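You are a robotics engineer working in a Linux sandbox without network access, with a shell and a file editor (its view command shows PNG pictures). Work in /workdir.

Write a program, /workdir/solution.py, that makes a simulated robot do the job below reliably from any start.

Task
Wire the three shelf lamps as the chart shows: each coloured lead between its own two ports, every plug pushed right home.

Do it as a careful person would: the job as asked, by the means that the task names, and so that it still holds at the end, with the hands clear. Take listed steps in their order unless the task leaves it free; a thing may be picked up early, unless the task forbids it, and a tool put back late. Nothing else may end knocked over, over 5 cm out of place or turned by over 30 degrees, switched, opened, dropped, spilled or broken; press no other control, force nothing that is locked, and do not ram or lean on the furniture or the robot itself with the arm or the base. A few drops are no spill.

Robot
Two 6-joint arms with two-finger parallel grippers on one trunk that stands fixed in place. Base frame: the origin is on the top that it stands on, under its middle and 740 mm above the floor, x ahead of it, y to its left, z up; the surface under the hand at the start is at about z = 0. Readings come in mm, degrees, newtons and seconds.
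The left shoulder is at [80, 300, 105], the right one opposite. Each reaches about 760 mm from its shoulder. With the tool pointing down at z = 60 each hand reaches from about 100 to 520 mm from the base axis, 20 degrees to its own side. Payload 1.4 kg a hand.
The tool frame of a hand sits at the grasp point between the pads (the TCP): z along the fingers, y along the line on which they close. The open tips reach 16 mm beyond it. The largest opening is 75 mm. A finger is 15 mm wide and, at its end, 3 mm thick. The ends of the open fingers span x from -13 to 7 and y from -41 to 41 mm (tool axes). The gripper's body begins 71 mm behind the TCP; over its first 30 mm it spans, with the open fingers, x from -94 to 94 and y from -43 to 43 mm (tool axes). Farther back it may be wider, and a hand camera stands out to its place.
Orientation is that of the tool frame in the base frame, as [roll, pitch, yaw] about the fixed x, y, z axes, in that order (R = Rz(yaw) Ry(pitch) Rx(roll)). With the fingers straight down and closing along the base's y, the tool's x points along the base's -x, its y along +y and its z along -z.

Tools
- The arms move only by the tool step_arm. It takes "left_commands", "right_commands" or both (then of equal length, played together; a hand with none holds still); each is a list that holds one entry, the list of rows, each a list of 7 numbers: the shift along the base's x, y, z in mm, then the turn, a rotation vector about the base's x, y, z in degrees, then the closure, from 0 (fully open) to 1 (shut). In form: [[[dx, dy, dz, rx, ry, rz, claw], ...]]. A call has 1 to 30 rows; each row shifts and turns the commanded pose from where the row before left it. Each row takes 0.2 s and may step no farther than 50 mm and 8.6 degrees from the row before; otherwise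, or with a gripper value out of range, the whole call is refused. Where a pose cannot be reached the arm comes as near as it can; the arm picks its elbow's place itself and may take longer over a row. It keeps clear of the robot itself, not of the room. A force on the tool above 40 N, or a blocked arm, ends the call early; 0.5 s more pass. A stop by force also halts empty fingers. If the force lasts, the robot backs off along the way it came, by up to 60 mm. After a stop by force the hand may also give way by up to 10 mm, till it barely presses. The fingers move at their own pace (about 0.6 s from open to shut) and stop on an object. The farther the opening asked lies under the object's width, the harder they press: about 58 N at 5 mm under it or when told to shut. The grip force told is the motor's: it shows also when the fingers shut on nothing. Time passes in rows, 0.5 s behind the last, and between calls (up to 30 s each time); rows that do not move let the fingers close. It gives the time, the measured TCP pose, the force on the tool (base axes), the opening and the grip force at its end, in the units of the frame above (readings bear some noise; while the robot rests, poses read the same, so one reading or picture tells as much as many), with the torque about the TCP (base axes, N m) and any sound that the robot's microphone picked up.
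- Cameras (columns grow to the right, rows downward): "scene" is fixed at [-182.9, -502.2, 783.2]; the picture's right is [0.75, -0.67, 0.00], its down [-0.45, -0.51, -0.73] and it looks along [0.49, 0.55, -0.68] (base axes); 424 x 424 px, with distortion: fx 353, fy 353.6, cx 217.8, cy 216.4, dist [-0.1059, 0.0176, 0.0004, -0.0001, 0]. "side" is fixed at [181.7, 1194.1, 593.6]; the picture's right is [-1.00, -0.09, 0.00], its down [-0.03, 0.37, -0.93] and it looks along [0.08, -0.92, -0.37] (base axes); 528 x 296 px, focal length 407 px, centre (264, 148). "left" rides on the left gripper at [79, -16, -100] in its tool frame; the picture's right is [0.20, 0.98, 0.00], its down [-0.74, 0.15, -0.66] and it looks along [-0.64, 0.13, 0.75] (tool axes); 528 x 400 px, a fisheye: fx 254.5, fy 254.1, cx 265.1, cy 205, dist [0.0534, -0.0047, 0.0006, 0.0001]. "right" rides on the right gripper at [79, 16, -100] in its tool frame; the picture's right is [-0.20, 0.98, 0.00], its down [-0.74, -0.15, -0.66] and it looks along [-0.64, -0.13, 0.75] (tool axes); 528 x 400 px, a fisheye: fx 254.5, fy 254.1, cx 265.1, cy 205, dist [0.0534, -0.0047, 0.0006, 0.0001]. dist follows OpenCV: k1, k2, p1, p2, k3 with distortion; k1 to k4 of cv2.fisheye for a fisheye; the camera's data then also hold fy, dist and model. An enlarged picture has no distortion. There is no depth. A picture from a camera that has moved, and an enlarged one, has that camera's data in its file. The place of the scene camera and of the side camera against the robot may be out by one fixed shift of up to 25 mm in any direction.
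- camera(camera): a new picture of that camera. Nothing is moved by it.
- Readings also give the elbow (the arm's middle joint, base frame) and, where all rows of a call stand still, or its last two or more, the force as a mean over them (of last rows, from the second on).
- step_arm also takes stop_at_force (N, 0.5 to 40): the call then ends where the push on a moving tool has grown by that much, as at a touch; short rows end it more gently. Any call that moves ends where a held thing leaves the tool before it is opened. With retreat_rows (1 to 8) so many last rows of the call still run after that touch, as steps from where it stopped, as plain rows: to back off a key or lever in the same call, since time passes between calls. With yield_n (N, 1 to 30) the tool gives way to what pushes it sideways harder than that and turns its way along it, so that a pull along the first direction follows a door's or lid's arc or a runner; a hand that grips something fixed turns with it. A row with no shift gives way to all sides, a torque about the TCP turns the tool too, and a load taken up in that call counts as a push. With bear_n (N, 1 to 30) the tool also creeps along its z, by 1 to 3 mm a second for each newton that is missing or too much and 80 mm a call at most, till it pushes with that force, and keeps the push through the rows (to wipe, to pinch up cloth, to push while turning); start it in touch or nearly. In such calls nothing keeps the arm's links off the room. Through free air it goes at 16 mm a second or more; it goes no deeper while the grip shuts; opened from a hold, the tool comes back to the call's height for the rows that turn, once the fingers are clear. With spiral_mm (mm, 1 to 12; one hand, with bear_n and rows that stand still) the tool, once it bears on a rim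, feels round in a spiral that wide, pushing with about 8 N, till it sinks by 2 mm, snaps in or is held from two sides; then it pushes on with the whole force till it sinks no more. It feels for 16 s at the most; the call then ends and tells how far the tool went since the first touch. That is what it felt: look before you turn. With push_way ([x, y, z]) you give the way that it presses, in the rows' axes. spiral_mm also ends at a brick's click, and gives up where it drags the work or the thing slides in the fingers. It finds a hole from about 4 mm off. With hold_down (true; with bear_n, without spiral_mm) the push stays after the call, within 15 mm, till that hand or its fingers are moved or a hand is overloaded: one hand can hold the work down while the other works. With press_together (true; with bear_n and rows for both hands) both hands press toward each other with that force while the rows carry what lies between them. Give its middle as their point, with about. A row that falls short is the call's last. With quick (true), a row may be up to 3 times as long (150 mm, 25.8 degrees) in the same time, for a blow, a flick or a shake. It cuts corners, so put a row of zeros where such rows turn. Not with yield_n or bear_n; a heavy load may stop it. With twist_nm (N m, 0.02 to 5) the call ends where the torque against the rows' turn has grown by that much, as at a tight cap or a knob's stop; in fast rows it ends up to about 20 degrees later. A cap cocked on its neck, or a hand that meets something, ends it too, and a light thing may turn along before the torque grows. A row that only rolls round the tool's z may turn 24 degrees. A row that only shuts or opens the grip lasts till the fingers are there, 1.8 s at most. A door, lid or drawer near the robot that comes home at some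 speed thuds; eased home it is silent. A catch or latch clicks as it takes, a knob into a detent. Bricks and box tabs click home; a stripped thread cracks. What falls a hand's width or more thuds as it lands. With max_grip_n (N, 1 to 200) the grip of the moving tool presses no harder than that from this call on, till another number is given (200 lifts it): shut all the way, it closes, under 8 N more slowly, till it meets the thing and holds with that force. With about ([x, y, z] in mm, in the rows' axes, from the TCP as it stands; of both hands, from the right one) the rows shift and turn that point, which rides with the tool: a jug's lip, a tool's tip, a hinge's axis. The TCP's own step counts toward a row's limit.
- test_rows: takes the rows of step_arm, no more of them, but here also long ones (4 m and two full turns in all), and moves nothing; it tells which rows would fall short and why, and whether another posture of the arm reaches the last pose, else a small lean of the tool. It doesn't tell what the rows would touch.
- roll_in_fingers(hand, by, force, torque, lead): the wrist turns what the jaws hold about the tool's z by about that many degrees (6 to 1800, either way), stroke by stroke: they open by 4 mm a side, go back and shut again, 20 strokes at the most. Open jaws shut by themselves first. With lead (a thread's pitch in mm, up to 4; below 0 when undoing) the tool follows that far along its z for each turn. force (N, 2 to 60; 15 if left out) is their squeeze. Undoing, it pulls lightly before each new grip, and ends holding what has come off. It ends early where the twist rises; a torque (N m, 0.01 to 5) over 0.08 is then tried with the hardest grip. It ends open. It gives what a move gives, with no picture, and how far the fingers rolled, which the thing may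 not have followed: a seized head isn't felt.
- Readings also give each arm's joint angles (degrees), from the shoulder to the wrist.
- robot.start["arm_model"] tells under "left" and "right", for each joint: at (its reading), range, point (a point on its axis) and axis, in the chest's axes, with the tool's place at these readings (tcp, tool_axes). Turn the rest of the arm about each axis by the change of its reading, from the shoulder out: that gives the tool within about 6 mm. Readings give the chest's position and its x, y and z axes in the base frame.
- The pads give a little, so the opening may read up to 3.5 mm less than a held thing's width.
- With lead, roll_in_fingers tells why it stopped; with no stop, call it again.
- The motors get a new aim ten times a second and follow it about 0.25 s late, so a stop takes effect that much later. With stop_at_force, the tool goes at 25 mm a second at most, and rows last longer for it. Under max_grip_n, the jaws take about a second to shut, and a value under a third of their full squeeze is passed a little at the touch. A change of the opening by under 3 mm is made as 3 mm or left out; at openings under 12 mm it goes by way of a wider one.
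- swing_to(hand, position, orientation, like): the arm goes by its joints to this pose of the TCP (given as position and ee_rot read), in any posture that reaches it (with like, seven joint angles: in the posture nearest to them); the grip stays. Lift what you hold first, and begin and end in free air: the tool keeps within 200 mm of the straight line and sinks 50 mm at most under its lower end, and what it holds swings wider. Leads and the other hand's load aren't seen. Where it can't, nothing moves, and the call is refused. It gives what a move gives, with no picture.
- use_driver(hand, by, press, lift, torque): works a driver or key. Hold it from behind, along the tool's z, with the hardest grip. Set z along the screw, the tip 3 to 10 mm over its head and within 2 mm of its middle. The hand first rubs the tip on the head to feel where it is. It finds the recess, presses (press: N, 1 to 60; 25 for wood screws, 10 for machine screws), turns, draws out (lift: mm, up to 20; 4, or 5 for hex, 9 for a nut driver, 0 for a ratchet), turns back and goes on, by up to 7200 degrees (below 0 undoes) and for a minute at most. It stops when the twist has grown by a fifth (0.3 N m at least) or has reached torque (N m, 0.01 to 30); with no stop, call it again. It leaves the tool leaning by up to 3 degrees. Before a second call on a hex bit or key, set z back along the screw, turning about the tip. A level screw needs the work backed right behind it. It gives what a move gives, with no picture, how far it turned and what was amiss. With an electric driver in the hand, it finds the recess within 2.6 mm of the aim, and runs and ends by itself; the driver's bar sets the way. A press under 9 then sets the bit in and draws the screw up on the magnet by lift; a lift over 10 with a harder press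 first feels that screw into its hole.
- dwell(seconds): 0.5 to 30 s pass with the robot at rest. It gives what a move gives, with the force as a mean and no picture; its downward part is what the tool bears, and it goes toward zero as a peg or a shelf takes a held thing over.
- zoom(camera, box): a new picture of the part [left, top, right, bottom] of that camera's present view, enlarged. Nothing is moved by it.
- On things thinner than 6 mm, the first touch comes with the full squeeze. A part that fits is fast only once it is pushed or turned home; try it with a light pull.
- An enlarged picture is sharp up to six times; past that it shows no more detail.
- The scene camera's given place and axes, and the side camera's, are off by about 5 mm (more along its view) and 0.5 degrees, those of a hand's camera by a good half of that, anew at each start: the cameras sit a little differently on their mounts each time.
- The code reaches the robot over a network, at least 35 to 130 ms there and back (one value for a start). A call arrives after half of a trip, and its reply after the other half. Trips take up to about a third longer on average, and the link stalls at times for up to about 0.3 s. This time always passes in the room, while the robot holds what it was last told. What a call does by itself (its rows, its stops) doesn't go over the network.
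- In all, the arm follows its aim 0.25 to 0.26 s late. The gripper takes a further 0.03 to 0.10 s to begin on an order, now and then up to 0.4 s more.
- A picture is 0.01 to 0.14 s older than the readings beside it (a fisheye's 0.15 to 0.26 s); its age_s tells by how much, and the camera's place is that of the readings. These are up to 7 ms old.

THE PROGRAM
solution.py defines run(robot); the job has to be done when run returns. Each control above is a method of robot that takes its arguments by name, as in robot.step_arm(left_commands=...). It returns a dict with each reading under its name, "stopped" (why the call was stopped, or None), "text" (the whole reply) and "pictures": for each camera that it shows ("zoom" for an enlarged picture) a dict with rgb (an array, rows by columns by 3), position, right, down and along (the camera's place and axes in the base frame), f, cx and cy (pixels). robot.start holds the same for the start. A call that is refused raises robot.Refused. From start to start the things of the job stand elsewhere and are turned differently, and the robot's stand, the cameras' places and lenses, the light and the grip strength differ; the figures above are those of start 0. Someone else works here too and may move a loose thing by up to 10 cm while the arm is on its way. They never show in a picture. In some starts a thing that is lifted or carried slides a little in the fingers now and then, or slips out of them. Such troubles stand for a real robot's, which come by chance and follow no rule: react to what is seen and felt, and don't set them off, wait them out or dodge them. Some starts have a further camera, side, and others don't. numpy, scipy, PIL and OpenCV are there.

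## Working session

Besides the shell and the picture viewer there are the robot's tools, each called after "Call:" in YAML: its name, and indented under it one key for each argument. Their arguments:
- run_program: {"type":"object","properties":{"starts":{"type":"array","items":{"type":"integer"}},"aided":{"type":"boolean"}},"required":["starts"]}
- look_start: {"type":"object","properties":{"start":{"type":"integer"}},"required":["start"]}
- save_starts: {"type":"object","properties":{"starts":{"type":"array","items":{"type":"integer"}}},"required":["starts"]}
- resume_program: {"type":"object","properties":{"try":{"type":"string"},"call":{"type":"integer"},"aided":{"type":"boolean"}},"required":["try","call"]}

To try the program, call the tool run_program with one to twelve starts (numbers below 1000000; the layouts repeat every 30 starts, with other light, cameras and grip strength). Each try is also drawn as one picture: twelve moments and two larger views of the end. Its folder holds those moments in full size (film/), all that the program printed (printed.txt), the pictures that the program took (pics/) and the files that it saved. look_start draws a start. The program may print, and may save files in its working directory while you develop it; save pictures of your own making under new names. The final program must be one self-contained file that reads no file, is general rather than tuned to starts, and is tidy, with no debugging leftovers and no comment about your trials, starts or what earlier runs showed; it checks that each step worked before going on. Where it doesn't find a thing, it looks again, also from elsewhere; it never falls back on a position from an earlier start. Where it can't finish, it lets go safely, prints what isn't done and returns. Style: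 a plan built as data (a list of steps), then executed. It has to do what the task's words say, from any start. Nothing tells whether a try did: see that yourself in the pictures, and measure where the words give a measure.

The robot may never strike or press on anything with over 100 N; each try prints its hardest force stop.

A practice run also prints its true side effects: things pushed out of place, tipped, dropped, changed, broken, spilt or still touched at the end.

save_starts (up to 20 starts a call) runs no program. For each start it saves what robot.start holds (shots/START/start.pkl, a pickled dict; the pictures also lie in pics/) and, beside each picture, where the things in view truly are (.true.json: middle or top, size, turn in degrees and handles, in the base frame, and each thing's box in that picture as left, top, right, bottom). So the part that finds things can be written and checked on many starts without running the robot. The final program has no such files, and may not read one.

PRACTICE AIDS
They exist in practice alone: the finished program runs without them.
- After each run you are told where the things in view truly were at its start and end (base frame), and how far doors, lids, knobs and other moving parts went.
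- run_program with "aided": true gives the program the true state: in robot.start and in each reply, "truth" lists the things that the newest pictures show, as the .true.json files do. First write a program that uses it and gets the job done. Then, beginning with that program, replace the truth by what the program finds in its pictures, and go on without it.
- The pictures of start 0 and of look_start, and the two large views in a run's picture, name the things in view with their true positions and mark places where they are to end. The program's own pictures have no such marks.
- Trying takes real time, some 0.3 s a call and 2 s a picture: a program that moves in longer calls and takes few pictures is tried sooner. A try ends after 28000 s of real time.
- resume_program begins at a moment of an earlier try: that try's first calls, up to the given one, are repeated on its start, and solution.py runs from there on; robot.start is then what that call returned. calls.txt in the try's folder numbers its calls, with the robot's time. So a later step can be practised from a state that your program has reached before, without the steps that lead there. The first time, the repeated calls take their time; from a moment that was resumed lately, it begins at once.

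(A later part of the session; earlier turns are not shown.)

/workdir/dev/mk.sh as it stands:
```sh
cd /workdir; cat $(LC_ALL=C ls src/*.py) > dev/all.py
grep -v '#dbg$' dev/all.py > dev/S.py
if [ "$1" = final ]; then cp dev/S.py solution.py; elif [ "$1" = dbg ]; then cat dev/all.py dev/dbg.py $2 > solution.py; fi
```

```bash
cd /workdir && grep -v "  fix\|pic \|    test" runs/034_start7218/log.txt | cut -c1-200 | sed -n 12,140p
```

```text
  902 c21   seen
  905 c23   seen
  905 c23 right errors [-18.5  -9.8   0.    0.2  -0.2   0.6  -3.   -1.7   5.9   0.3  -0.3  -0.7  -0.3  -1.1  -1.4  -0.2  -0.2   0.5]
  905 c23 == unplug splitter 2
  918 c29   down [ 1.4 -0.7 -0.3]
  918 c30   between [-0.6 -1.2 -0.6 -0.  -0.3 -0.2] 0.72
  920 c31   shut 11.9
  924 c32     ~ r [-30.3 -77.6  32.3] F [13.6, 4.3, 0.2] 
  926 c33 !! the plug is stuck in splitter 2
  929 c35 == unplug dimmer out
  944 c42   down [ 1.3  0.6 -0.2]
  944 c43   between [ 0.3  3.1 -7.2 -0.  11.1  5.1] 0.75
  946 c44   shut 11.8
  951 c45     ~ l [-59.4 198.4  35.8] F [3.0, 0.5, -0.5] ['heard: pop']
  951 c45   lay [-100.  168.] 0 2 1
  958 c49 == unplug green lamp
  970 c55   down [ 1.4  0.1 -0.6]
  970 c56   between [-2.2 -0.4  0.2  0.  -2.4 -0.4] 0.89
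  981 c60   down [ 1.1  0.4 -0.2]
  981 c61   between [-0.5 -0.3  0.1  0.   0.1 -0.2] 0.89
  983 c62   shut 11.8
  987 c63     ~ r [ -61.3 -339.8   37.2] F [2.1, 0.1, -0.1] ['heard: pop']
  987 c64   lay [-100. -340.] 30 2 1
  995 c68 plan dimmer out green lamp
  995 c68 == put a blue plug into dimmer out
 1001 c71   seen blu[-96.  179.8]38/0.98
 1001 c72   top [-96.  179.6] 38 0.99 0 0
 1001 c72   pinch Pinch(along=16, gap=28.0, tips=2.5, side=0) 0.0 0.0
 1001 c72   grasp ('left', (Pinch(along=16, gap=28.0, tips=2.5, side=0), 35, 0, True))
 1005 c75   hover [-1.2  1.7 -0.  -0.   0.   0.7] 0.94
 1012 c78   down [-0.1  0.3 -0.6]
 1012 c79   between [ 3.4 -0.2 -1.8 -0.  -0.2 -0.5] 0.89
 1014 c80   shut 11.3
 1015 c82   hold [-0.4  0.5  0.8 -0.  -0.6  0.6] 1.0 0
 1020 c86   hold [-0.5 -0.2  0.1 -0.  -0.6 -0. ] 0.95 0
 1024 c87   line [-6.2  0.7 -3.5]
 1026 c88   line [-2.   0.5  0.2]
 1030 c89   touch [-3.   0.9  0.1]
 1032 c90     ~ l [-21.9 198.4  46.2] F [1.4, -0.8, -4.2] ['heard: snap', 'stopped in row 6 (left hand): the arm was blocked; the commanded pose is now the measured one']
 1032 c90   pressed [  2.6 198.5  33.7] True 0 24
 1035 c92 == put a orange plug into green lamp
 1040 c95   seen ora[ -89.9 -348.3]-23/0.99
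 1040 c96   top [ -89.7 -348.5] -24 0.97 0 0
 1040 c96   pinch Pinch(along=16, gap=28.0, tips=2.5, side=0) 0.0 0.0
 1040 c96   grasp ('right', (Pinch(along=16, gap=28.0, tips=2.5, side=0), 35, 0, True))
 1044 c99   hover [-4.3  0.9 -0.  -0.   0.   1.9] 0.91
 1057 c104   down [ 1.6 -0.   0.8]
 1057 c105   between [ 0.7 -1.  -0.9  0.   0.7 -0.4] 0.89
 1059 c106   shut 11.5
 1060 c108   hold [ 1.8  0.1 -0.6 -0.  -0.1  0.3] 0.92 0
 1064 c112   hold [-2.2  0.2  0.8 -0.  -0.2 -0.3] 1.0 0
 1068 c113   line [-3.5 -0.6 -3.7]
 1070 c114   line [-4.   0.3 -1. ]
 1073 c115   line [-2.5 -1.2 -1. ]
 1076 c116   line [-3.5  0.9 -0.6]
 1079 c117   touch [-5.3  0.4  0.4]
 1081 c118     ~ r [ -22.9 -339.9   47.1] F [1.6, 0.9, -2.6] ['heard: snap', 'stopped in row 6 (right hand): the arm was blocked; the commanded pose is now the measured one']
 1081 c118   pressed [  -1.7 -339.8   33.7] True 0 24
 1084 c120 plan green lamp white lamp splitter 3 splitter 2 splitter 1 splitter in brass lamp dimmer out dimmer in power out
 1084 c120 == check green lamp
 1091 c123   check green lamp False (np.float64(-0.48), np.float64(1.2), np.float64(1.0)) [  3.5  -1.9 227.2] [426.0]
 1102 c127   check green lamp True (np.float64(-0.47), np.float64(1.2), np.float64(0.97)) [  3.6  93.1 187.7] [426.0]
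 1102 c127 == check white lamp
 1105 c130   check white lamp False (np.float64(-0.25), np.float64(-0.0), np.float64(1.0)) [  6.6  -0.3 219.8] [427.0]
 1117 c134   check white lamp True (np.float64(-0.59), np.float64(0.3), np.float64(1.0)) [  4.8 -98.  189.1] [427.0]
 1117 c134 == check splitter 3
 1128 c138   check splitter 3 False (np.float64(-0.64), np.float64(-0.2), np.float64(1.0)) [  1.5   3.  227.6] [427.0]
 1139 c142   check splitter 3 True (np.float64(-0.86), np.float64(-2.0), np.float64(0.92)) [   2.9 -155.9  153.7] [427.0]
 1139 c142 == check splitter 2
 1149 c146   check splitter 2 False (np.float64(2.96), np.float64(-0.3), np.float64(0.89)) [  4.4   4.3 220.8] [423.0]
 1153 c149   check splitter 2 False (np.float64(3.78), np.float64(-0.6), np.float64(0.86)) [  5.    3.9 223.8] [423.0]
 1157 c152   check splitter 2 False (np.float64(3.83), np.float64(-0.2), np.float64(0.86)) [  5.    3.8 223.5] [423.0]
 1168 c156   check splitter 2 True (np.float64(2.45), np.float64(-0.6), np.float64(0.97)) [   4.7 -154.8  153.5] [423.0]
 1185 c163   down [ 1.3 -0.2 -0.6]
 1185 c164   between [ 1.9 -1.  -1.2 -0.  -0.8 -1.3] 0.73
 1187 c165   shut 11.6
 1191 c166     ~ r [-19.5 -82.3  46.3] F [0.9, 0.6, -2.4] ['stopped in row 11 (right hand): the arm was blocked; the commanded pose is now the measured one']
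 1191 c166   pressed [  4.5 -82.4  33.9] False 0 29
 1194 c168 == check splitter 1
 1198 c171   check splitter 1 False (np.float64(0.09), np.float64(-0.2), np.float64(1.0)) [  6.    3.5 218.5] [427.0]
 1209 c175   check splitter 1 True (np.float64(-0.18), np.float64(-0.4), np.float64(1.0)) [  -1.2 -154.7  155.5] [427.0]
 1209 c175 == check splitter in
 1222 c179   check splitter in False (np.float64(-0.3), np.float64(0.1), np.float64(0.85)) [  4.5  66.2 186.8] [427.0]
 1227 c182   check splitter in True (np.float64(-0.5), np.float64(-0.9), np.float64(1.0)) [  1.1 153.4 154.8] [427.0]
 1227 c182 == check brass lamp
 1237 c186   check brass lamp False (np.float64(-0.58), np.float64(-0.5), np.float64(0.91)) [  3.5  -3.2 226.6] [427.0]
 1240 c189   check brass lamp True (np.float64(-0.38), np.float64(-0.2), np.float64(0.97)) [  4.9 -91.3 189.5] [427.0]
 1240 c189 == check dimmer out
 1243 c192   check dimmer out False (np.float64(-0.26), np.float64(0.0), np.float64(1.0)) [ 14.1   3.4 259.9] [427.0]
 1246 c195   check dimmer out True (np.float64(-1.58), np.float64(0.9), np.float64(0.84)) [  4.3 -88.4 184.4] [427.0]
 1246 c195 == check dimmer in
 1249 c198   check dimmer in False (np.float64(-0.12), np.float64(-0.4), np.float64(1.0)) [  9.8   1.  261.8] [427.0]
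 1253 c201   check dimmer in True (np.float64(-0.6), np.float64(-0.6), np.float64(1.0)) [  7.9 -89.8 186.9] [427.0]
 1253 c201 == check power out
 1264 c205   check power out False (np.float64(-0.01), np.float64(-0.0), np.float64(1.0)) [  6.8   5.5 256.8] [427.0]
 1274 c209   check power out True (np.float64(0.13), np.float64(0.3), np.float64(1.0)) [  5.9 -91.2 187.2] [427.0]
 1274 c209 plan splitter 2 splitter 3 white lamp green lamp
 1274 c209 == check splitter 2
 1283 c213   check splitter 2 False (np.float64(-0.46), np.float64(-0.1), np.float64(0.91)) [  2.5  -0.3 227.2] [427.0]
 1295 c217   check splitter 2 True (np.float64(-0.38), np.float64(-1.1), np.float64(0.97)) [   0.2 -153.6  154.7] [427.0]
 1295 c217 == check splitter 3
 1304 c221   check splitter 3 False (np.float64(-0.58), np.float64(0.3), np.float64(1.0)) [  0.4   3.3 228.6] [427.0]
 1315 c225   check splitter 3 True (np.float64(-0.93), np.float64(-1.3), np.float64(1.0)) [   1.8 -123.4  154.3] [427.0]
 1315 c225 == check white lamp
 1325 c229   check white lamp False (np.float64(-0.81), np.float64(0.1), np.float64(1.0)) [  3.8  -1.3 227.9] [427.0]
 1337 c233   check white lamp True (np.float64(-0.44), np.float64(-0.0), np.float64(1.0)) [  1.8 -95.1 188. ] [427.0]
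 1337 c233 == check green lamp
 1340 c236   check green lamp False (np.float64(0.08), np.float64(0.1), np.float64(1.0)) [  6.2  -0.7 220.6] [426.0]
 1351 c240   check green lamp True (np.float64(-0.63), np.float64(2.2), np.float64(0.94)) [  3.9  92.8 178.8] [426.0]
 1351 c240 == take the hands away
```

```bash
cd /workdir && sh dev/mk.sh dbg && rm -rf src_v8 && cp -r src src_v8 && python -c "
import random
random.seed(5)
print([30*random.randint(500,30000)+l for l in (5,7,8,9,10,11,12,13,14,19,20,22)])
print([30*random.randint(500,30000)+l for l in (23,24,26,27,28,29,0,1,2,3,4,6)])"
```

```text
[627335, 266107, 744188, 367449, 796690, 693731, 842232, 742333, 655964, 536059, 43520, 841102]
[472733, 777804, 259826, 652977, 65998, 169199, 126270, 380461, 476102, 868713, 257374, 389286]
```

Call:
run_program:
  starts: [627335,266107,744188,367449,796690,693731,842232,742333,655964,536059,43520,841102]
  aided: true

```text
start 627335: the program ran to its end; ended at 737 s after 405 calls; force stops 0; side effects: none; picture: runs/035_start627335/film.png
truly, at the start (base frame, mm): red lead middle [225.0, 195.0, 3.0]; red barrel plug middle [347.0, 208.0, 7.0], turned -106.0 degrees; red barrel plug middle [323.0, 121.0, 7.0], turned -106.0 degrees; blue lead middle [253.0, 351.0, 3.0]; blue barrel plug middle [354.0, 419.0, 7.0], turned -78.0 degrees; blue barrel plug middle [373.0, 331.0, 7.0], turned -78.0 degrees; yellow lead middle [196.0, -237.0, 5.0]; yellow barrel plug middle [313.0, -266.0, 7.0], turned -126.0 degrees; yellow barrel plug middle [264.0, -341.0, 6.0], turned -125.0 degrees; black lead middle [214.0, -181.0, 3.0]; black barrel plug middle [315.0, -114.0, 7.0], turned -77.0 degrees; black barrel plug middle [336.0, -202.0, 7.0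], turned -79.0 degrees; orange lead middle [242.0, -49.0, 3.0]; orange barrel plug middle [339.0, 26.0, 7.0], turned -74.0 degrees; orange barrel plug middle [364.0, -61.0, 7.0], turned -74.0 degrees; wiring chart middle [632.0, -1.0, 178.0], turned -92.0 degrees
truly, at the end (base frame, mm): red lead middle [326.0, 280.0, 16.0]; red barrel plug middle [427.0, 360.0, 34.0], turned -90.0 degrees; red barrel plug middle [427.0, 267.0, 34.0], turned -90.0 degrees; blue lead middle [325.0, 138.0, 23.0]; blue barrel plug middle [427.0, 25.0, 34.0], turned -90.0 degrees; blue barrel plug middle [427.0, 223.0, 34.0], turned 90.0 degrees; yellow lead middle [320.0, -106.0, 17.0]; yellow barrel plug middle [427.0, -15.0, 34.0], turned -90.0 degrees; yellow barrel plug middle [427.0, -200.0, 34.0], turned -91.0 degrees; black lead middle [322.0, 22.0, 15.0]; black barrel plug middle [427.0, 125.0, 34.0], turned -89.0 degrees; black barrel plug middle [427.0, -55.0, 34.0], turned -90.0 degrees; orange lead middle [343.0, -172.0, 20.0]; orange barrel plug middle [427.0, -95.0, 34.0], turned -90.0 degrees; orange barrel plug middle [427.0, -315.0, 34.0], turned -90.0 degrees
Could not put a blue plug into splitter in: another cable lies over the blue plug.
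All ten plugs are in their ports and right home.

start 266107: the program ran to its end; ended at 795 s after 424 calls; force stops 0; side effects: none; picture: runs/035_start266107/film.png
truly, at the start (base frame, mm): red lead middle [267.0, 184.0, 3.0]; red barrel plug middle [389.0, 196.0, 7.0], turned -106.0 degrees; red barrel plug middle [365.0, 110.0, 7.0], turned -106.0 degrees; blue lead middle [259.0, 377.0, 3.0]; blue barrel plug middle [379.0, 357.0, 7.0], turned -121.0 degrees; blue barrel plug middle [333.0, 280.0, 7.0], turned -121.0 degrees; yellow lead middle [201.0, -150.0, 3.0]; yellow barrel plug middle [322.0, -129.0, 7.0], turned -102.0 degrees; yellow barrel plug middle [303.0, -217.0, 7.0], turned -102.0 degrees; black lead middle [161.0, -36.0, 3.0]; black barrel plug middle [272.0, 16.0, 7.0], turned -86.0 degrees; black barrel plug middle [278.0, -73.0, 7.0], turned -86.0 degrees; orange lead middle [259.0, -29.0, 5.0]; orange barrel plug middle [371.0, 13.0, 7.0], turned -91.0 degrees; orange barrel plug middle [370.0, -77.0, 7.0], turned -91.0 degrees; wiring chart middle [634.0, 37.0, 178.0], turned -93.0 degrees
truly, at the end (base frame, mm): red lead middle [315.0, 309.0, 15.0]; red barrel plug middle [427.0, 360.0, 34.0], turned -90.0 degrees; red barrel plug middle [427.0, 267.0, 34.0], turned -90.0 degrees; blue lead middle [322.0, 130.0, 15.0]; blue barrel plug middle [426.0, 223.0, 33.0], turned -90.0 degrees; blue barrel plug middle [427.0, 25.0, 34.0], turned -90.0 degrees; yellow lead middle [326.0, -129.0, 18.0]; yellow barrel plug middle [426.0, -15.0, 35.0], turned -88.0 degrees; yellow barrel plug middle [427.0, -200.0, 34.0], turned -90.0 degrees; black lead middle [323.0, 26.0, 26.0]; black barrel plug middle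 [427.0, -55.0, 34.0], turned 90.0 degrees; black barrel plug middle [427.0, 125.0, 34.0], turned -90.0 degrees; orange lead middle [329.0, -186.0, 19.0]; orange barrel plug middle [427.0, -95.0, 33.0], turned -90.0 degrees; orange barrel plug middle [427.0, -314.0, 34.0], turned -92.0 degrees
All ten plugs are in their ports and right home.

start 744188: the program ran to its end; ended at 705 s after 394 calls; force stops 0; side effects: none; picture: runs/035_start744188/film.png
truly, at the start (base frame, mm): red lead middle [275.0, 44.0, 3.0]; red barrel plug middle [388.0, 91.0, 7.0], turned -89.0 degrees; red barrel plug middle [390.0, 1.0, 7.0], turned -89.0 degrees; blue lead middle [185.0, 159.0, 3.0]; blue barrel plug middle [264.0, 253.0, 7.0], turned -62.0 degrees; blue barrel plug middle [306.0, 173.0, 7.0], turned -62.0 degrees; yellow lead middle [197.0, -348.0, 3.0]; yellow barrel plug middle [318.0, -333.0, 7.0], turned -111.0 degrees; yellow barrel plug middle [294.0, -420.0, 7.0], turned -103.0 degrees; black lead middle [189.0, -240.0, 3.0]; black barrel plug middle [275.0, -163.0, 7.0], turned -70.0 degrees; black barrel plug middle [315.0, -233.0, 7.0], turned -68.0 degrees; orange lead middle [278.0, -139.0, 3.0]; orange barrel plug middle [356.0, -128.0, 7.0], turned -69.0 degrees; orange barrel plug middle [388.0, -212.0, 7.0], turned -69.0 degrees; wiring chart middle [647.0, -55.0, 178.0], turned -93.0 degrees
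truly, at the end (base frame, mm): red lead middle [350.0, 166.0, 27.0]; red barrel plug middle [427.0, 260.0, 34.0], turned -89.0 degrees; red barrel plug middle [427.0, 167.0, 34.0], turned -90.0 degrees; blue lead middle [322.0, 33.0, 18.0]; blue barrel plug middle [427.0, 123.0, 34.0], turned -90.0 degrees; blue barrel plug middle [426.0, -75.0, 34.0], turned -91.0 degrees; yellow lead middle [320.0, -206.0, 16.0]; yellow barrel plug middle [427.0, -115.0, 34.0], turned -90.0 degrees; yellow barrel plug middle [427.0, -300.0, 34.0], turned -90.0 degrees; black lead middle [357.0, -103.0, 21.0]; black barrel plug middle [427.0, -155.0, 34.0], turned -91.0 degrees; black barrel plug middle [427.0, 25.0, 34.0], turned -89.0 degrees; orange lead middle [346.0, -269.0, 19.0]; orange barrel plug middle [427.0, -195.0, 34.0], turned -90.0 degrees; orange barrel plug middle [427.0, -415.0, 34.0], turned -90.0 degrees
All ten plugs are in their ports and right home.

start 367449: the program ran to its end; ended at 686 s after 384 calls; force stops 0; side effects: none; picture: runs/035_start367449/film.png
truly, at the start (base frame, mm): red lead middle [165.0, -2.0, 4.0]; red barrel plug middle [280.0, 40.0, 7.0], turned -91.0 degrees; red barrel plug middle [278.0, -50.0, 7.0], turned -93.0 degrees; blue lead middle [259.0, 104.0, 3.0]; blue barrel plug middle [354.0, 181.0, 7.0], turned -73.0 degrees; blue barrel plug middle [381.0, 95.0, 7.0], turned -73.0 degrees; yellow lead middle [201.0, -392.0, 3.0]; yellow barrel plug middle [323.0, -378.0, 7.0], turned -105.0 degrees; yellow barrel plug middle [300.0, -465.0, 7.0], turned -105.0 degrees; black lead middle [235.0, -97.0, 4.0]; black barrel plug middle [361.0, -81.0, 6.0], turned -109.0 degrees; black barrel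 plug middle [331.0, -166.0, 7.0], turned -110.0 degrees; orange lead middle [258.0, -80.0, 3.0]; orange barrel plug middle [372.0, -35.0, 7.0], turned -90.0 degrees; orange barrel plug middle [372.0, -125.0, 7.0], turned -90.0 degrees; wiring chart middle [645.0, -14.0, 178.0], turned -93.0 degrees
truly, at the end (base frame, mm): red lead middle [327.0, 177.0, 18.0]; red barrel plug middle [427.0, 260.0, 34.0], turned -90.0 degrees; red barrel plug middle [427.0, 167.0, 34.0], turned -90.0 degrees; blue lead middle [322.0, 30.0, 17.0]; blue barrel plug middle [427.0, 123.0, 35.0], turned -90.0 degrees; blue barrel plug middle [427.0, -75.0, 34.0], turned -90.0 degrees; yellow lead middle [319.0, -207.0, 24.0]; yellow barrel plug middle [427.0, -115.0, 34.0], turned -91.0 degrees; yellow barrel plug middle [427.0, -300.0, 34.0], turned -90.0 degrees; black lead middle [322.0, -72.0, 25.0]; black barrel plug middle [427.0, -155.0, 34.0], turned 90.0 degrees; black barrel plug middle [427.0, 25.0, 35.0], turned -90.0 degrees; orange lead middle [325.0, -300.0, 15.0]; orange barrel plug middle [427.0, -195.0, 34.0], turned -90.0 degrees; orange barrel plug middle [427.0, -414.0, 34.0], turned -92.0 degrees
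All ten plugs are in their ports and right home.

start 796690: the program ran to its end; ended at 729 s after 435 calls; force stops 0; side effects: none; picture: runs/035_start796690/film.png
truly, at the start (base frame, mm): red lead middle [145.0, -10.0, 4.0]; red barrel plug middle [242.0, 64.0, 7.0], turned -74.0 degrees; red barrel plug middle [267.0, -22.0, 7.0], turned -77.0 degrees; blue lead middle [207.0, 190.0, 3.0]; blue barrel plug middle [274.0, 293.0, 7.0], turned -55.0 degrees; blue barrel plug middle [326.0, 219.0, 7.0], turned -55.0 degrees; yellow lead middle [265.0, -367.0, 3.0]; yellow barrel plug middle [387.0, -358.0, 7.0], turned -107.0 degrees; yellow barrel plug middle [360.0, -444.0, 7.0], turned -107.0 degrees; black lead middle [194.0, -188.0, 3.0]; black barrel plug middle [297.0, -122.0, 7.0], turned -79.0 degrees; black barrel plug middle [315.0, -210.0, 7.0], turned -79.0 degrees; orange lead middle [241.0, -15.0, 3.0]; orange barrel plug middle [359.0, 16.0, 7.0], turned -96.0 degrees; orange barrel plug middle [349.0, -73.0, 7.0], turned -96.0 degrees; wiring chart middle [650.0, 3.0, 178.0], turned -89.0 degrees
truly, at the end (base frame, mm): red lead middle [315.0, 255.0, 16.0]; red barrel plug middle [427.0, 310.0, 34.0], turned -90.0 degrees; red barrel plug middle [427.0, 217.0, 34.0], turned -90.0 degrees; blue lead middle [321.0, 75.0, 16.0]; blue barrel plug middle [427.0, 173.0, 34.0], turned -90.0 degrees; blue barrel plug middle [427.0, -25.0, 34.0], turned -90.0 degrees; yellow lead middle [320.0, -156.0, 16.0]; yellow barrel plug middle [427.0, -65.0, 34.0], turned -90.0 degrees; yellow barrel plug middle [427.0, -250.0, 34.0], turned -91.0 degrees; black lead middle [321.0, -25.0, 17.0]; black barrel plug middle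 [427.0, 75.0, 34.0], turned -90.0 degrees; black barrel plug middle [427.0, -105.0, 34.0], turned -90.0 degrees; orange lead middle [345.0, -219.0, 19.0]; orange barrel plug middle [427.0, -145.0, 34.0], turned -90.0 degrees; orange barrel plug middle [427.0, -364.0, 33.0], turned -92.0 degrees
All ten plugs are in their ports and right home.

start 693731: the program ran to its end; ended at 700 s after 386 calls; force stops 0; side effects: none; picture: runs/035_start693731/film.png
truly, at the start (base frame, mm): red lead middle [213.0, 120.0, 3.0]; red barrel plug middle [333.0, 97.0, 6.0], turned -125.0 degrees; red barrel plug middle [285.0, 20.0, 7.0], turned -119.0 degrees; blue lead middle [155.0, 119.0, 5.0]; blue barrel plug middle [253.0, 189.0, 7.0], turned -74.0 degrees; blue barrel plug middle [276.0, 113.0, 7.0], turned -75.0 degrees; yellow lead middle [254.0, -357.0, 3.0]; yellow barrel plug middle [373.0, -386.0, 7.0], turned -125.0 degrees; yellow barrel plug middle [321.0, -459.0, 7.0], turned -125.0 degrees; black lead middle [178.0, -97.0, 3.0]; black barrel plug middle [294.0, -58.0, 7.0], turned -93.0 degrees; black barrel plug middle [290.0, -148.0, 7.0], turned -93.0 degrees; orange lead middle [271.0, -12.0, 5.0]; orange barrel plug middle [389.0, 16.0, 7.0], turned -100.0 degrees; orange barrel plug middle [374.0, -72.0, 7.0], turned -100.0 degrees; wiring chart middle [652.0, -34.0, 178.0], turned -91.0 degrees
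truly, at the end (base frame, mm): red lead middle [315.0, 209.0, 16.0]; red barrel plug middle [427.0, 260.0, 34.0], turned -90.0 degrees; red barrel plug middle [427.0, 167.0, 34.0], turned -90.0 degrees; blue lead middle [321.0, 23.0, 17.0]; blue barrel plug middle [427.0, 123.0, 34.0], turned -90.0 degrees; blue barrel plug middle [427.0, -75.0, 34.0], turned -90.0 degrees; yellow lead middle [326.0, -228.0, 18.0]; yellow barrel plug middle [427.0, -115.0, 34.0], turned -90.0 degrees; yellow barrel plug middle [427.0, -300.0, 34.0], turned -90.0 degrees; black lead middle [320.0, -63.0, 16.0]; black barrel plug middle [427.0, 25.0, 34.0], turned -90.0 degrees; black barrel plug middle [427.0, -155.0, 34.0], turned -90.0 degrees; orange lead middle [329.0, -289.0, 16.0]; orange barrel plug middle [427.0, -195.0, 34.0], turned -90.0 degrees; orange barrel plug middle [427.0, -415.0, 34.0], turned -90.0 degrees
All ten plugs are in their ports and right home.

start 842232: the program ran to its end; ended at 1236 s after 680 calls; force stops 0; side effects: none; picture: runs/035_start842232/film.png
truly, at the start (base frame, mm): red lead middle [196.0, 175.0, 3.0]; red barrel plug middle [318.0, 157.0, 7.0], turned -117.0 degrees; red barrel plug middle [272.0, 80.0, 7.0], turned -121.0 degrees; blue lead middle [285.0, 258.0, 3.0]; blue barrel plug middle [398.0, 304.0, 7.0], turned -89.0 degrees; blue barrel plug middle [400.0, 214.0, 7.0], turned -89.0 degrees; yellow lead middle [180.0, -211.0, 3.0]; yellow barrel plug middle [303.0, -215.0, 7.0], turned -110.0 degrees; yellow barrel plug middle [267.0, -297.0, 7.0], turned -113.0 degrees; black lead middle [135.0, -106.0, 4.0]; black barrel plug middle [238.0, -40.0, 7.0], turned -81.0 degrees; black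 barrel plug middle [255.0, -129.0, 6.0], turned -78.0 degrees; orange lead middle [253.0, -59.0, 3.0]; orange barrel plug middle [360.0, 1.0, 7.0], turned -82.0 degrees; orange barrel plug middle [372.0, -88.0, 7.0], turned -82.0 degrees; wiring chart middle [645.0, -74.0, 178.0], turned -89.0 degrees
truly, at the end (base frame, mm): red lead middle [319.0, 242.0, 16.0]; red barrel plug middle [427.0, 310.0, 34.0], turned -90.0 degrees; red barrel plug middle [427.0, 217.0, 34.0], turned -90.0 degrees; blue lead middle [328.0, 95.0, 16.0]; blue barrel plug middle [427.0, 173.0, 34.0], turned -90.0 degrees; blue barrel plug middle [427.0, -25.0, 34.0], turned -90.0 degrees; yellow lead middle [322.0, -167.0, 17.0]; yellow barrel plug middle [427.0, -65.0, 34.0], turned -90.0 degrees; yellow barrel plug middle [427.0, -250.0, 34.0], turned -90.0 degrees; black lead middle [319.0, -15.0, 18.0]; black barrel plug middle [427.0, -105.0, 34.0], turned 90.0 degrees; black barrel plug middle [427.0, 75.0, 34.0], turned 90.0 degrees; orange lead middle [353.0, -254.0, 24.0]; orange barrel plug middle [426.0, -364.0, 34.0], turned -92.0 degrees; orange barrel plug middle [427.0, -145.0, 34.0], turned -90.0 degrees; wiring chart middle [645.0, -74.0, 178.0], turned -89.0 degrees
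Could not put a black plug into brass lamp: the fingers did not shut on the black plug alone.
Could not check green lamp: the orange plug has come out of green lamp.
Could not put a orange plug into green lamp: no orange plug could be taken.
Could not put a orange plug into green lamp: no orange plug could be taken.
All ten plugs are in their ports and right home.

start 742333: the program ran to its end; ended at 927 s after 529 calls; force stops 0; side effects: none; picture: runs/035_start742333/film.png
truly, at the start (base frame, mm): red lead middle [245.0, 106.0, 3.0]; red barrel plug middle [362.0, 143.0, 7.0], turned -94.0 degrees; red barrel plug middle [355.0, 53.0, 7.0], turned -94.0 degrees; blue lead middle [194.0, 249.0, 3.0]; blue barrel plug middle [308.0, 294.0, 7.0], turned -90.0 degrees; blue barrel plug middle [308.0, 204.0, 7.0], turned -90.0 degrees; yellow lead middle [222.0, -351.0, 3.0]; yellow barrel plug middle [319.0, -277.0, 7.0], turned -74.0 degrees; yellow barrel plug middle [343.0, -363.0, 7.0], turned -74.0 degrees; black lead middle [181.0, -164.0, 3.0]; black barrel plug middle [288.0, -103.0, 7.0], turned -82.0 degrees; black barrel plug middle [301.0, -192.0, 7.0], turned -82.0 degrees; orange lead middle [258.0, -49.0, 3.0]; orange barrel plug middle [365.0, 7.0, 7.0], turned -82.0 degrees; orange barrel plug middle [377.0, -82.0, 7.0], turned -82.0 degrees; wiring chart middle [637.0, -54.0, 178.0], turned -89.0 degrees
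truly, at the end (base frame, mm): red lead middle [314.0, 260.0, 16.0]; red barrel plug middle [427.0, 310.0, 34.0], turned -90.0 degrees; red barrel plug middle [427.0, 217.0, 34.0], turned -90.0 degrees; blue lead middle [321.0, 76.0, 16.0]; blue barrel plug middle [427.0, 173.0, 34.0], turned -90.0 degrees; blue barrel plug middle [427.0, -25.0, 34.0], turned -90.0 degrees; yellow lead middle [326.0, -170.0, 18.0]; yellow barrel plug middle [427.0, -65.0, 34.0], turned -90.0 degrees; yellow barrel plug middle [427.0, -250.0, 34.0], turned -91.0 degrees; black lead middle [319.0, -13.0, 16.0]; black barrel plug middle [427.0, 75.0, 34.0], turned -90.0 degrees; black barrel plug middle [427.0, -105.0, 34.0], turned -90.0 degrees; orange lead middle [335.0, -232.0, 17.0]; orange barrel plug middle [427.0, -145.0, 34.0], turned -89.0 degrees; orange barrel plug middle [427.0, -365.0, 34.0], turned -91.0 degrees; wiring chart middle [637.0, -54.0, 178.0], turned -89.0 degrees
Could not put a black plug into splitter 2: the fingers did not shut on the black plug alone.
All ten plugs are in their ports and right home.

start 655964: the program ran to its end; ended at 898 s after 499 calls; force stops 0; side effects: none; picture: runs/035_start655964/film.png
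truly, at the start (base frame, mm): red lead middle [171.0, -20.0, 6.0]; red barrel plug middle [253.0, 76.0, 6.0], turned -56.0 degrees; red barrel plug middle [286.0, -3.0, 7.0], turned -61.0 degrees; blue lead middle [260.0, 141.0, 3.0]; blue barrel plug middle [371.0, 193.0, 7.0], turned -86.0 degrees; blue barrel plug middle [377.0, 103.0, 7.0], turned -86.0 degrees; yellow lead middle [224.0, -375.0, 3.0]; yellow barrel plug middle [346.0, -365.0, 7.0], turned -107.0 degrees; yellow barrel plug middle [320.0, -451.0, 7.0], turned -107.0 degrees; black lead middle [204.0, -88.0, 4.0]; black barrel plug middle [326.0, -79.0, 6.0], turned -108.0 degrees; black barrel plug middle [301.0, -165.0, 7.0], turned -107.0 degrees; orange lead middle [277.0, -86.0, 3.0]; orange barrel plug middle [397.0, -59.0, 7.0], turned -97.0 degrees; orange barrel plug middle [384.0, -148.0, 7.0], turned -99.0 degrees; wiring chart middle [651.0, -87.0, 178.0], turned -91.0 degrees
truly, at the end (base frame, mm): red lead middle [327.0, 177.0, 18.0]; red barrel plug middle [427.0, 260.0, 34.0], turned -90.0 degrees; red barrel plug middle [427.0, 167.0, 34.0], turned -89.0 degrees; blue lead middle [322.0, 30.0, 17.0]; blue barrel plug middle [427.0, 123.0, 34.0], turned -89.0 degrees; blue barrel plug middle [427.0, -75.0, 34.0], turned -90.0 degrees; yellow lead middle [320.0, -206.0, 16.0]; yellow barrel plug middle [427.0, -115.0, 34.0], turned -90.0 degrees; yellow barrel plug middle [427.0, -300.0, 33.0], turned -90.0 degrees; black lead middle [322.0, -75.0, 16.0]; black barrel plug middle [427.0, 25.0, 34.0], turned -90.0 degrees; black barrel plug middle [427.0, -155.0, 34.0], turned -90.0 degrees; orange lead middle [343.0, -271.0, 20.0]; orange barrel plug middle [427.0,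 -194.0, 34.0], turned -92.0 degrees; orange barrel plug middle [427.0, -414.0, 34.0], turned -92.0 degrees; wiring chart middle [651.0, -87.0, 178.0], turned -91.0 degrees
Could not check dimmer in: the fingers did not get down to the lead.
All ten plugs are in their ports and right home.

start 536059: the program ran to its end; ended at 652 s after 356 calls; force stops 0; side effects: none; picture: runs/035_start536059/film.png
truly, at the start (base frame, mm): red lead middle [212.0, 165.0, 3.0]; red barrel plug middle [312.0, 235.0, 7.0], turned -77.0 degrees; red barrel plug middle [333.0, 147.0, 7.0], turned -77.0 degrees; blue lead middle [245.0, 317.0, 3.0]; blue barrel plug middle [358.0, 365.0, 7.0], turned -88.0 degrees; blue barrel plug middle [360.0, 275.0, 7.0], turned -88.0 degrees; yellow lead middle [237.0, -267.0, 3.0]; yellow barrel plug middle [348.0, -217.0, 7.0], turned -88.0 degrees; yellow barrel plug middle [352.0, -307.0, 7.0], turned -88.0 degrees; black lead middle [218.0, -41.0, 4.0]; black barrel plug middle [323.0, 31.0, 6.0], turned -69.0 degrees; black barrel plug middle [335.0, -60.0, 7.0], turned -78.0 degrees; orange lead middle [270.0, 52.0, 3.0]; orange barrel plug middle [400.0, 81.0, 7.0], turned -100.0 degrees; orange barrel plug middle [361.0, -11.0, 7.0], turned -90.0 degrees; wiring chart middle [641.0, 14.0, 178.0], turned -86.0 degrees
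truly, at the end (base frame, mm): red lead middle [319.0, 291.0, 17.0]; red barrel plug middle [427.0, 360.0, 34.0], turned -90.0 degrees; blue lead middle [326.0, 144.0, 20.0]; blue barrel plug middle [427.0, 25.0, 34.0], turned -90.0 degrees; yellow lead middle [320.0, -111.0, 16.0]; yellow barrel plug middle [427.0, -15.0, 34.0], turned -89.0 degrees; yellow barrel plug middle [427.0, -200.0, 34.0], turned -90.0 degrees; black lead middle [319.0, 35.0, 16.0]; black barrel plug middle [427.0, 125.0, 34.0], turned -90.0 degrees; black barrel plug middle [427.0, -55.0, 34.0], turned -90.0 degrees; orange lead middle [324.0, -205.0, 16.0]; orange barrel plug middle [427.0, -95.0, 34.0], turned -90.0 degrees; orange barrel plug middle [427.0, -315.0, 34.0], turned -90.0 degrees
All ten plugs are in their ports and right home.

start 43520: the program ran to its end; ended at 721 s after 400 calls; force stops 0; side effects: none; picture: runs/035_start43520/film.png
truly, at the start (base frame, mm): red lead middle [278.0, 131.0, 4.0]; red barrel plug middle [398.0, 157.0, 7.0], turned -100.0 degrees; red barrel plug middle [383.0, 68.0, 7.0], turned -100.0 degrees; blue lead middle [238.0, 450.0, 3.0]; blue barrel plug middle [361.0, 451.0, 7.0], turned -111.0 degrees; blue barrel plug middle [329.0, 367.0, 7.0], turned -111.0 degrees; yellow lead middle [230.0, -265.0, 3.0]; yellow barrel plug middle [337.0, -206.0, 7.0], turned -83.0 degrees; yellow barrel plug middle [348.0, -295.0, 7.0], turned -83.0 degrees; black lead middle [264.0, -134.0, 3.0]; black barrel plug middle [367.0, -69.0, 7.0], turned -79.0 degrees; black barrel plug middle [384.0, -157.0, 7.0], turned -79.0 degrees; orange lead middle [230.0, 93.0, 3.0]; orange barrel plug middle [351.0, 110.0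, 7.0], turned -103.0 degrees; orange barrel plug middle [331.0, 23.0, 7.0], turned -103.0 degrees; wiring chart middle [643.0, 35.0, 178.0], turned -92.0 degrees
truly, at the end (base frame, mm): red lead middle [314.0, 361.0, 16.0]; red barrel plug middle [427.0, 410.0, 34.0], turned -90.0 degrees; red barrel plug middle [427.0, 317.0, 34.0], turned -90.0 degrees; blue lead middle [321.0, 173.0, 17.0]; blue barrel plug middle [427.0, 273.0, 34.0], turned -90.0 degrees; blue barrel plug middle [427.0, 75.0, 34.0], turned -90.0 degrees; yellow lead middle [324.0, -74.0, 18.0]; yellow barrel plug middle [427.0, 35.0, 34.0], turned -90.0 degrees; yellow barrel plug middle [427.0, -150.0, 34.0], turned -90.0 degrees; black lead middle [319.0, 84.0, 15.0]; black barrel plug middle [427.0, 175.0, 34.0], turned -90.0 degrees; black barrel plug middle [427.0, -5.0, 34.0], turned -91.0 degrees; orange lead middle [332.0, -134.0, 16.0]; orange barrel plug middle [427.0, -45.0, 34.0], turned -90.0 degrees; orange barrel plug middle [427.0, -265.0, 34.0], turned -90.0 degrees
All ten plugs are in their ports and right home.

start 841102: the program ran to its end; ended at 757 s after 412 calls; force stops 0; side effects: none; picture: runs/035_start841102/film.png
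truly, at the start (base frame, mm): red lead middle [200.0, 278.0, 4.0]; red barrel plug middle [322.0, 279.0, 7.0], turned -110.0 degrees; red barrel plug middle [291.0, 194.0, 7.0], turned -112.0 degrees; blue lead middle [230.0, 353.0, 3.0]; blue barrel plug middle [336.0, 414.0, 7.0], turned -81.0 degrees; blue barrel plug middle [350.0, 325.0, 7.0], turned -82.0 degrees; yellow lead middle [135.0, -97.0, 3.0]; yellow barrel plug middle [256.0, -76.0, 7.0], turned -102.0 degrees; yellow barrel plug middle [238.0, -165.0, 7.0], turned -102.0 degrees; black lead middle [261.0, -96.0, 3.0]; black barrel plug middle [383.0, -91.0, 7.0], turned -109.0 degrees; black barrel plug middle [355.0, -176.0, 7.0], turned -109.0 degrees; orange lead middle [224.0, 37.0, 3.0]; orange barrel plug middle [343.0, 67.0, 7.0], turned -97.0 degrees; orange barrel plug middle [331.0, -23.0, 7.0], turned -97.0 degrees; wiring chart middle [641.0, 167.0, 178.0], turned -88.0 degrees
truly, at the end (base frame, mm): red lead middle [315.0, 358.0, 16.0]; red barrel plug middle [427.0, 410.0, 34.0], turned -90.0 degrees; red barrel plug middle [427.0, 317.0, 34.0], turned -90.0 degrees; blue lead middle [322.0, 177.0, 15.0]; blue barrel plug middle [427.0, 273.0, 34.0], turned -90.0 degrees; blue barrel plug middle [427.0, 75.0, 34.0], turned -90.0 degrees; yellow lead middle [335.0, -70.0, 21.0]; yellow barrel plug middle [427.0, 35.0, 34.0], turned -90.0 degrees; yellow barrel plug middle [427.0, -150.0, 34.0], turned -91.0 degrees; black lead middle [331.0, 57.0, 21.0]; black barrel plug middle [427.0, 175.0, 34.0], turned -89.0 degrees; black barrel plug middle [427.0, -5.0, 34.0], turned -89.0 degrees; orange lead middle [332.0, -132.0, 16.0]; orange barrel plug middle [427.0, -45.0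, 34.0], turned -90.0 degrees; orange barrel plug middle [427.0, -264.0, 34.0], turned -93.0 degrees; wiring chart middle [641.0, 167.0, 178.0], turned -88.0 degrees
All ten plugs are in their ports and right home.
```

```bash
cd /workdir; grep "  check" runs/035_start536059/log.txt | sed 's/np.float64//g' | cut -c1-150; echo; grep -v "  fix\|    test" runs/035_start842232/log.txt | sed 's/np.float64//g' | cut -c1-170 | awk '/== check/{f=1} f' | grep -v "pic [0-9]*w" | head -120
```

```text
  560 c318   check power out False ((0.04), (-0.1), (1.0)) [ -0.5   3.4 266.8] [427.0]
  571 c322   check dimmer in False ((0.09), (-0.5), (1.0)) [  5.4  -5.1 263. ] [427.0]
  571 c323   check dimmer out False ((-0.05), (-0.3), (1.0)) [  5.4  38.9 263. ] [427.0]
  575 c326   check brass lamp False ((0.2), (-0.3), (0.91)) [  5.7  -1.6 268.4] [427.0]
  586 c330   check splitter in False ((-0.07), (0.6), (0.94)) [  4.    6.4 230.3] [427.0]
  593 c333   check splitter 1 False ((0.81), (-5.5), (1.0)) [  6.1 121.2 153.9] [427.0]
  598 c336   check splitter 1 False ((-1.25), (-0.7), (0.88)) [  1.9  62.3 138. ] [427.0]
  610 c340   check splitter 2 False ((0.44), (-0.4), (0.88)) [  5.8  -4.1 267.5] [427.0]
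  622 c344   check splitter 2 False ((-0.17), (0.8), (1.0)) [  -1.8 -123.   155.3] [427.0]
  632 c348   check splitter 3 False ((0.18), (-0.1), (1.0)) [  3.8   1.1 266.1] [427.0]
  635 c351   check white lamp False ((0.1), (0.3), (1.0)) [  7.7  -3.9 263.9] [427.0]
  646 c355   check green lamp False ((-0.22), (0.4), (1.0)) [  3.5  -8.9 263.3] [427.0]

  842 c468 == check green lamp
  847 c471     pic 145s
  847 c471   check green lamp False None [  3.1  -3.8 262.4] []
  858 c475     pic 147s
  858 c475   check green lamp False None [  2.    2.5 182.1] []
  862 c478     pic 149s
  862 c478   check green lamp False None [  8.6  62.3 185.5] []
  862 c478 !! the orange plug has come out of green lamp
  862 c478 plan green lamp
  862 c478 == put a orange plug into green lamp
  868 c480   seen ora[ -11. -255.]-18/0.89
  868 c481     pic 151t
  868 c481   top [  -9.7 -255.2] -17 0.99 1150 2239
  868 c481   pinch Pinch(along=16, gap=18, tips=2.5, side=-8) 12.5 19.0
  868 c481   grasp None
  872 c483   seen ora[ -10.5 -255.4]-19/0.96
  876 c485   seen ora[ -10.2 -254.8]-17/0.83
  879 c487   seen ora[ -10.3 -255.3]-18/0.92
  879 c487 !! no orange plug could be taken
  879 c487 plan green lamp
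  879 c487 == put a orange plug into green lamp
  882 c489   seen ora[ -10.5 -255.3]-18/0.94
  882 c490     pic 156t
  882 c490   top [  -9.9 -255.1] -17 1.0 1152 2243
  882 c490   pinch Pinch(along=16, gap=18, tips=2.5, side=-8) 12.5 20.0
  882 c490   grasp None
  887 c492   seen ora[ -10.3 -255. ]-18/0.95
  891 c494   seen ora[ -11.6 -254.7]-18/0.85
  895 c496   seen ora[ -10.9 -255.4]-18/0.92
  909 c502   down [ 2.3 -0.4 -0.8]
  909 c503     pic 161g
  909 c503   between [-0.3 -0.4 -2.6  0.   3.1 -3.5] 0.82
  912 c504   shut 11.8
  916 c505     ~ r [ -55.8 -119.    35.4] F [2.6, 1.9, -1.3] ['heard: pop']
  916 c505   lay [-100. -150.] 0 2 1
  924 c509 !! no orange plug could be taken
  927 c511 plan green lamp splitter 3
  927 c511 == put a orange plug into green lamp
  930 c513   seen ora[ -91.6 -158.7]-17/0.99 ora[ -50.2 -238.7]160/0.66
  930 c514     pic 163t
  930 c514   top [ -91.3 -158.3] -16 0.98 340 980
  930 c514   pinch Pinch(along=16, gap=28.0, tips=2.5, side=0) 0.0 0.0
  930 c514   grasp ('right', (Pinch(along=16, gap=28.0, tips=2.5, side=0), 35, 0, True))
  934 c517     pic 165v
  934 c517   hover [-2.6 -0.2 -0.   0.  -0.   0. ] 0.97
  941 c520   down [ 0.9 -0.4  0.3]
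  941 c521     pic 166g
  941 c521   between [-0.9  0.2 -0.  -0.   0.1 -0.9] 1.0
  942 c522   shut 11.8
  944 c524     pic 167h
  944 c524   hold [ 0.8 -0.6  0.6  0.  -0.7 -1.1] 0.84 0
  952 c529     pic 169h
  952 c529   hold [-0.8  0.6 -0.2  0.   1.2  1.2] 0.95 0
  956 c530   line [-4.3  1.  -1.5]
  958 c531   line [-3.6  1.5 -0.6]
  961 c532   line [-2.9  1.3  1. ]
  964 c533   line [-3.1  0.5 -0.3]
  967 c534   touch [-4.9  0.7  1.1]
  969 c535     ~ r [ -21.2 -338.8   46.4] F [1.4, 0.9, -3.4] ['heard: snap', 'stopped in row 6 (right hand): the arm was blocked; the commanded pose is now the measured o
  969 c535   pressed [  -0.6 -338.8   34.5] True 0 24
  972 c537 == put a orange plug into splitter 3
  975 c540     pic 171c
  975 c540   seen
  975 c541     pic 172t
  975 c541   top [ -49.5 -236.9] 159 0.09 1451 3088
  978 c544     pic 174c
  978 c544   seen
  982 c547     pic 176c
  982 c547   seen
  985 c550     pic 178c
  985 c550   seen
  988 c553     pic 180c
  988 c553   seen
  993 c555   seen ora[ -11.1 -239.9]77/0.83
  997 c557   seen ora[  -7.6 -239.1]69/0.85
  997 c558     pic 183t
  997 c558   top [ -10.4 -239.2] 75 0.86 825 1855
  997 c558   pinch Pinch(along=16, gap=28.0, tips=2.5, side=0) 0.0 0.0
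  997 c558   grasp None
 1002 c560   seen
 1002 c560   drag [ -91.9 -284.1] 111 [-52. -30.   0.]
 1018 c566   down [ 2.3 -1.   0.4]
 1019 c567   shut 1.5
 1031 c572   seen ora[  -5.3 -240.2]64/0.88
 1031 c573     pic 187t
 1031 c573   top [  -5.3 -241.1] 63 0.89 699 1560
 1031 c573   pinch Pinch(along=16, gap=28.0, tips=2.5, side=0) 0.0 0.0
 1031 c573   grasp None
 1038 c575   seen ora[  -3.1 -241.4]58/0.84
 1038 c575   drag [ -47.4 -294.7] -151 [-80.   0.   0.]
 1056 c582   down [-0.2  0.7  0.4]
 1058 c583   shut 2.7
 1068 c588   seen ora[ -47.2 -258.7]57/0.98
 1068 c589     pic 191t
 1068 c589   top [  -2.8 -232.3] 69 0.1 1317 2407
 1070 c591   seen ora[ -47.3 -258.8]57/0.98
 1070 c592     pic 193t
 1070 c592   top [ -47.1 -258.8] 57 0.99 849 2315
 1070 c592   pinch Pinch(along=16, gap=28.0, tips=2.5, side=0) 0.0 0.0
 1070 c592   grasp ('right', (Pinch(along=16, gap=28.0, tips=2.5, side=0), 35, 0, True))
 1075 c595     pic 195v
 1075 c595   hover [-0.7 -0.  -0.   0.   0.  -1.1] 0.71
 1089 c600   down [-0.7  0.5 -1. ]
 1089 c601     pic 196g
 1089 c601   between [ 2.   0.9  0.7  0.  -3.9  0.9] 0.8
 1091 c602   shut 11.8
 1092 c604     pic 197h
 1092 c604   hold [ 0.8  0.1 -1.4  0.   3.   0.8] 1.0 0
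 1098 c608     pic 199h
 1098 c608   hold [ 0.5 -0.1 -0.3 -0.  -0.3  0. ] 1.0 0
 1102 c609   line [-0.4 -2.4  1.3]
 1104 c610   line [-2.6 -2.2  0.2]
 1107 c611   line [-4.2 -1.3  0. ]
 1110 c612   line [-2.2 -0.9 -0.3]
 1113 c613   touch [-2.9  0.3  0.8]
 1115 c614     ~ r [ -22.  -119.7   47. ] F [0.9, 1.2, -2.2] ['heard: snap', 'stopped in row 6 (right hand): the arm was blocked; the commanded pose is now the measured o
 1115 c614   pressed [   3.3 -120.    34.5] True 0 24
 1118 c616 plan green lamp white lamp splitter 3 splitter 2 splitter 1 splitter in brass lamp dimmer out dimmer in power out
 1118 c616 == check green lamp
 1126 c620     pic 201s
```

```bash
cd /workdir && grep -v "  fix\|    test" runs/035_start842232/log.txt | sed 's/np.float64//g' | cut -c1-190 | grep -v "pic [0-9]*w" | grep -n "==\|pop\|!!\|lay \|drag\|pressed" | head -60
```

```text
1:    0 c0 == find the board with the left hand
4:    7 c3 == look over the left side
8:   21 c11 == find the board with the right hand
11:   30 c15 == look over the right side
15:   44 c23 == read the chart
19:   49 c26 == put a orange plug into green lamp
40:   93 c50   pressed [   0.8 -339.6   34.2] True 0 24
41:   96 c52 == put a orange plug into splitter 3
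65:  146 c79   pressed [   3.8 -120.4   33.6] True 0 24
66:  149 c81 == put a blue plug into splitter in
90:  201 c109   pressed [-0.3 -0.3 34.1] True 0 24
91:  204 c111 == put a blue plug into dimmer out
115:  255 c139   pressed [  2.1 199.6  34.3] True 0 24
116:  259 c141 == put a red plug into power out
140:  301 c168   pressed [ -0.3 334.3  34.3] True 0 24
141:  304 c170 == put a red plug into dimmer in
158:  344 c196   lay [-100.   92.] 0 2 1
178:  392 c223   pressed [  1.6 242.3  33.8] True 0 24
179:  395 c225 == put a black plug into brass lamp
208:  467 c266 !! the fingers did not shut on the black plug alone
210:  470 c268 == put a black plug into brass lamp
218:  480 c275   drag [-162.5 -138.1] 130 [-69.3  40.    0. ]
240:  563 c318   lay [-100.  100.] 0 2 3
241:  570 c319     ~ r [-115.9   93.1   50.7] F [-2.4, -3.0, -0.6] ['heard: pop']
262:  618 c347   pressed [  1.8 100.   33.4] True 0 24
263:  621 c349 == put a black plug into splitter 2
283:  666 c376   lay [-130.  -80.] 0 2 1
305:  724 c405   pressed [  2.1 -79.5  33.3] True 0 24
306:  727 c407 == put a yellow plug into splitter 1
330:  786 c438   pressed [  2.2 -39.7  33.8] True 0 24
331:  788 c440 == put a yellow plug into white lamp
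353:  839 c466   pressed [   3.9 -226.7   33.6] True 0 24
355:  842 c468 == check green lamp
362:  862 c478 !! the orange plug has come out of green lamp
364:  862 c478 == put a orange plug into green lamp
373:  879 c487 !! no orange plug could be taken
375:  879 c487 == put a orange plug into green lamp
388:  916 c505     ~ r [ -55.8 -119.    35.4] F [2.6, 1.9, -1.3] ['heard: pop']
389:  916 c505   lay [-100. -150.] 0 2 1
390:  924 c509 !! no orange plug could be taken
392:  927 c511 == put a orange plug into green lamp
414:  969 c535   pressed [  -0.6 -338.8   34.5] True 0 24
415:  972 c537 == put a orange plug into splitter 3
435: 1002 c560   drag [ -91.9 -284.1] 111 [-52. -30.   0.]
444: 1038 c575   drag [ -47.4 -294.7] -151 [-80.   0.   0.]
471: 1115 c614   pressed [   3.3 -120.    34.5] True 0 24
473: 1118 c616 == check green lamp
478: 1137 c624 == check white lamp
483: 1144 c630 == check splitter 3
488: 1158 c637 == check splitter 2
493: 1158 c639 == check splitter 1
498: 1158 c641 == check splitter in
503: 1181 c649 == check brass lamp
508: 1201 c657 == check dimmer out
513: 1214 c664 == check dimmer in
518: 1221 c670 == check power out
525: 1231 c679 == take the hands away
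```

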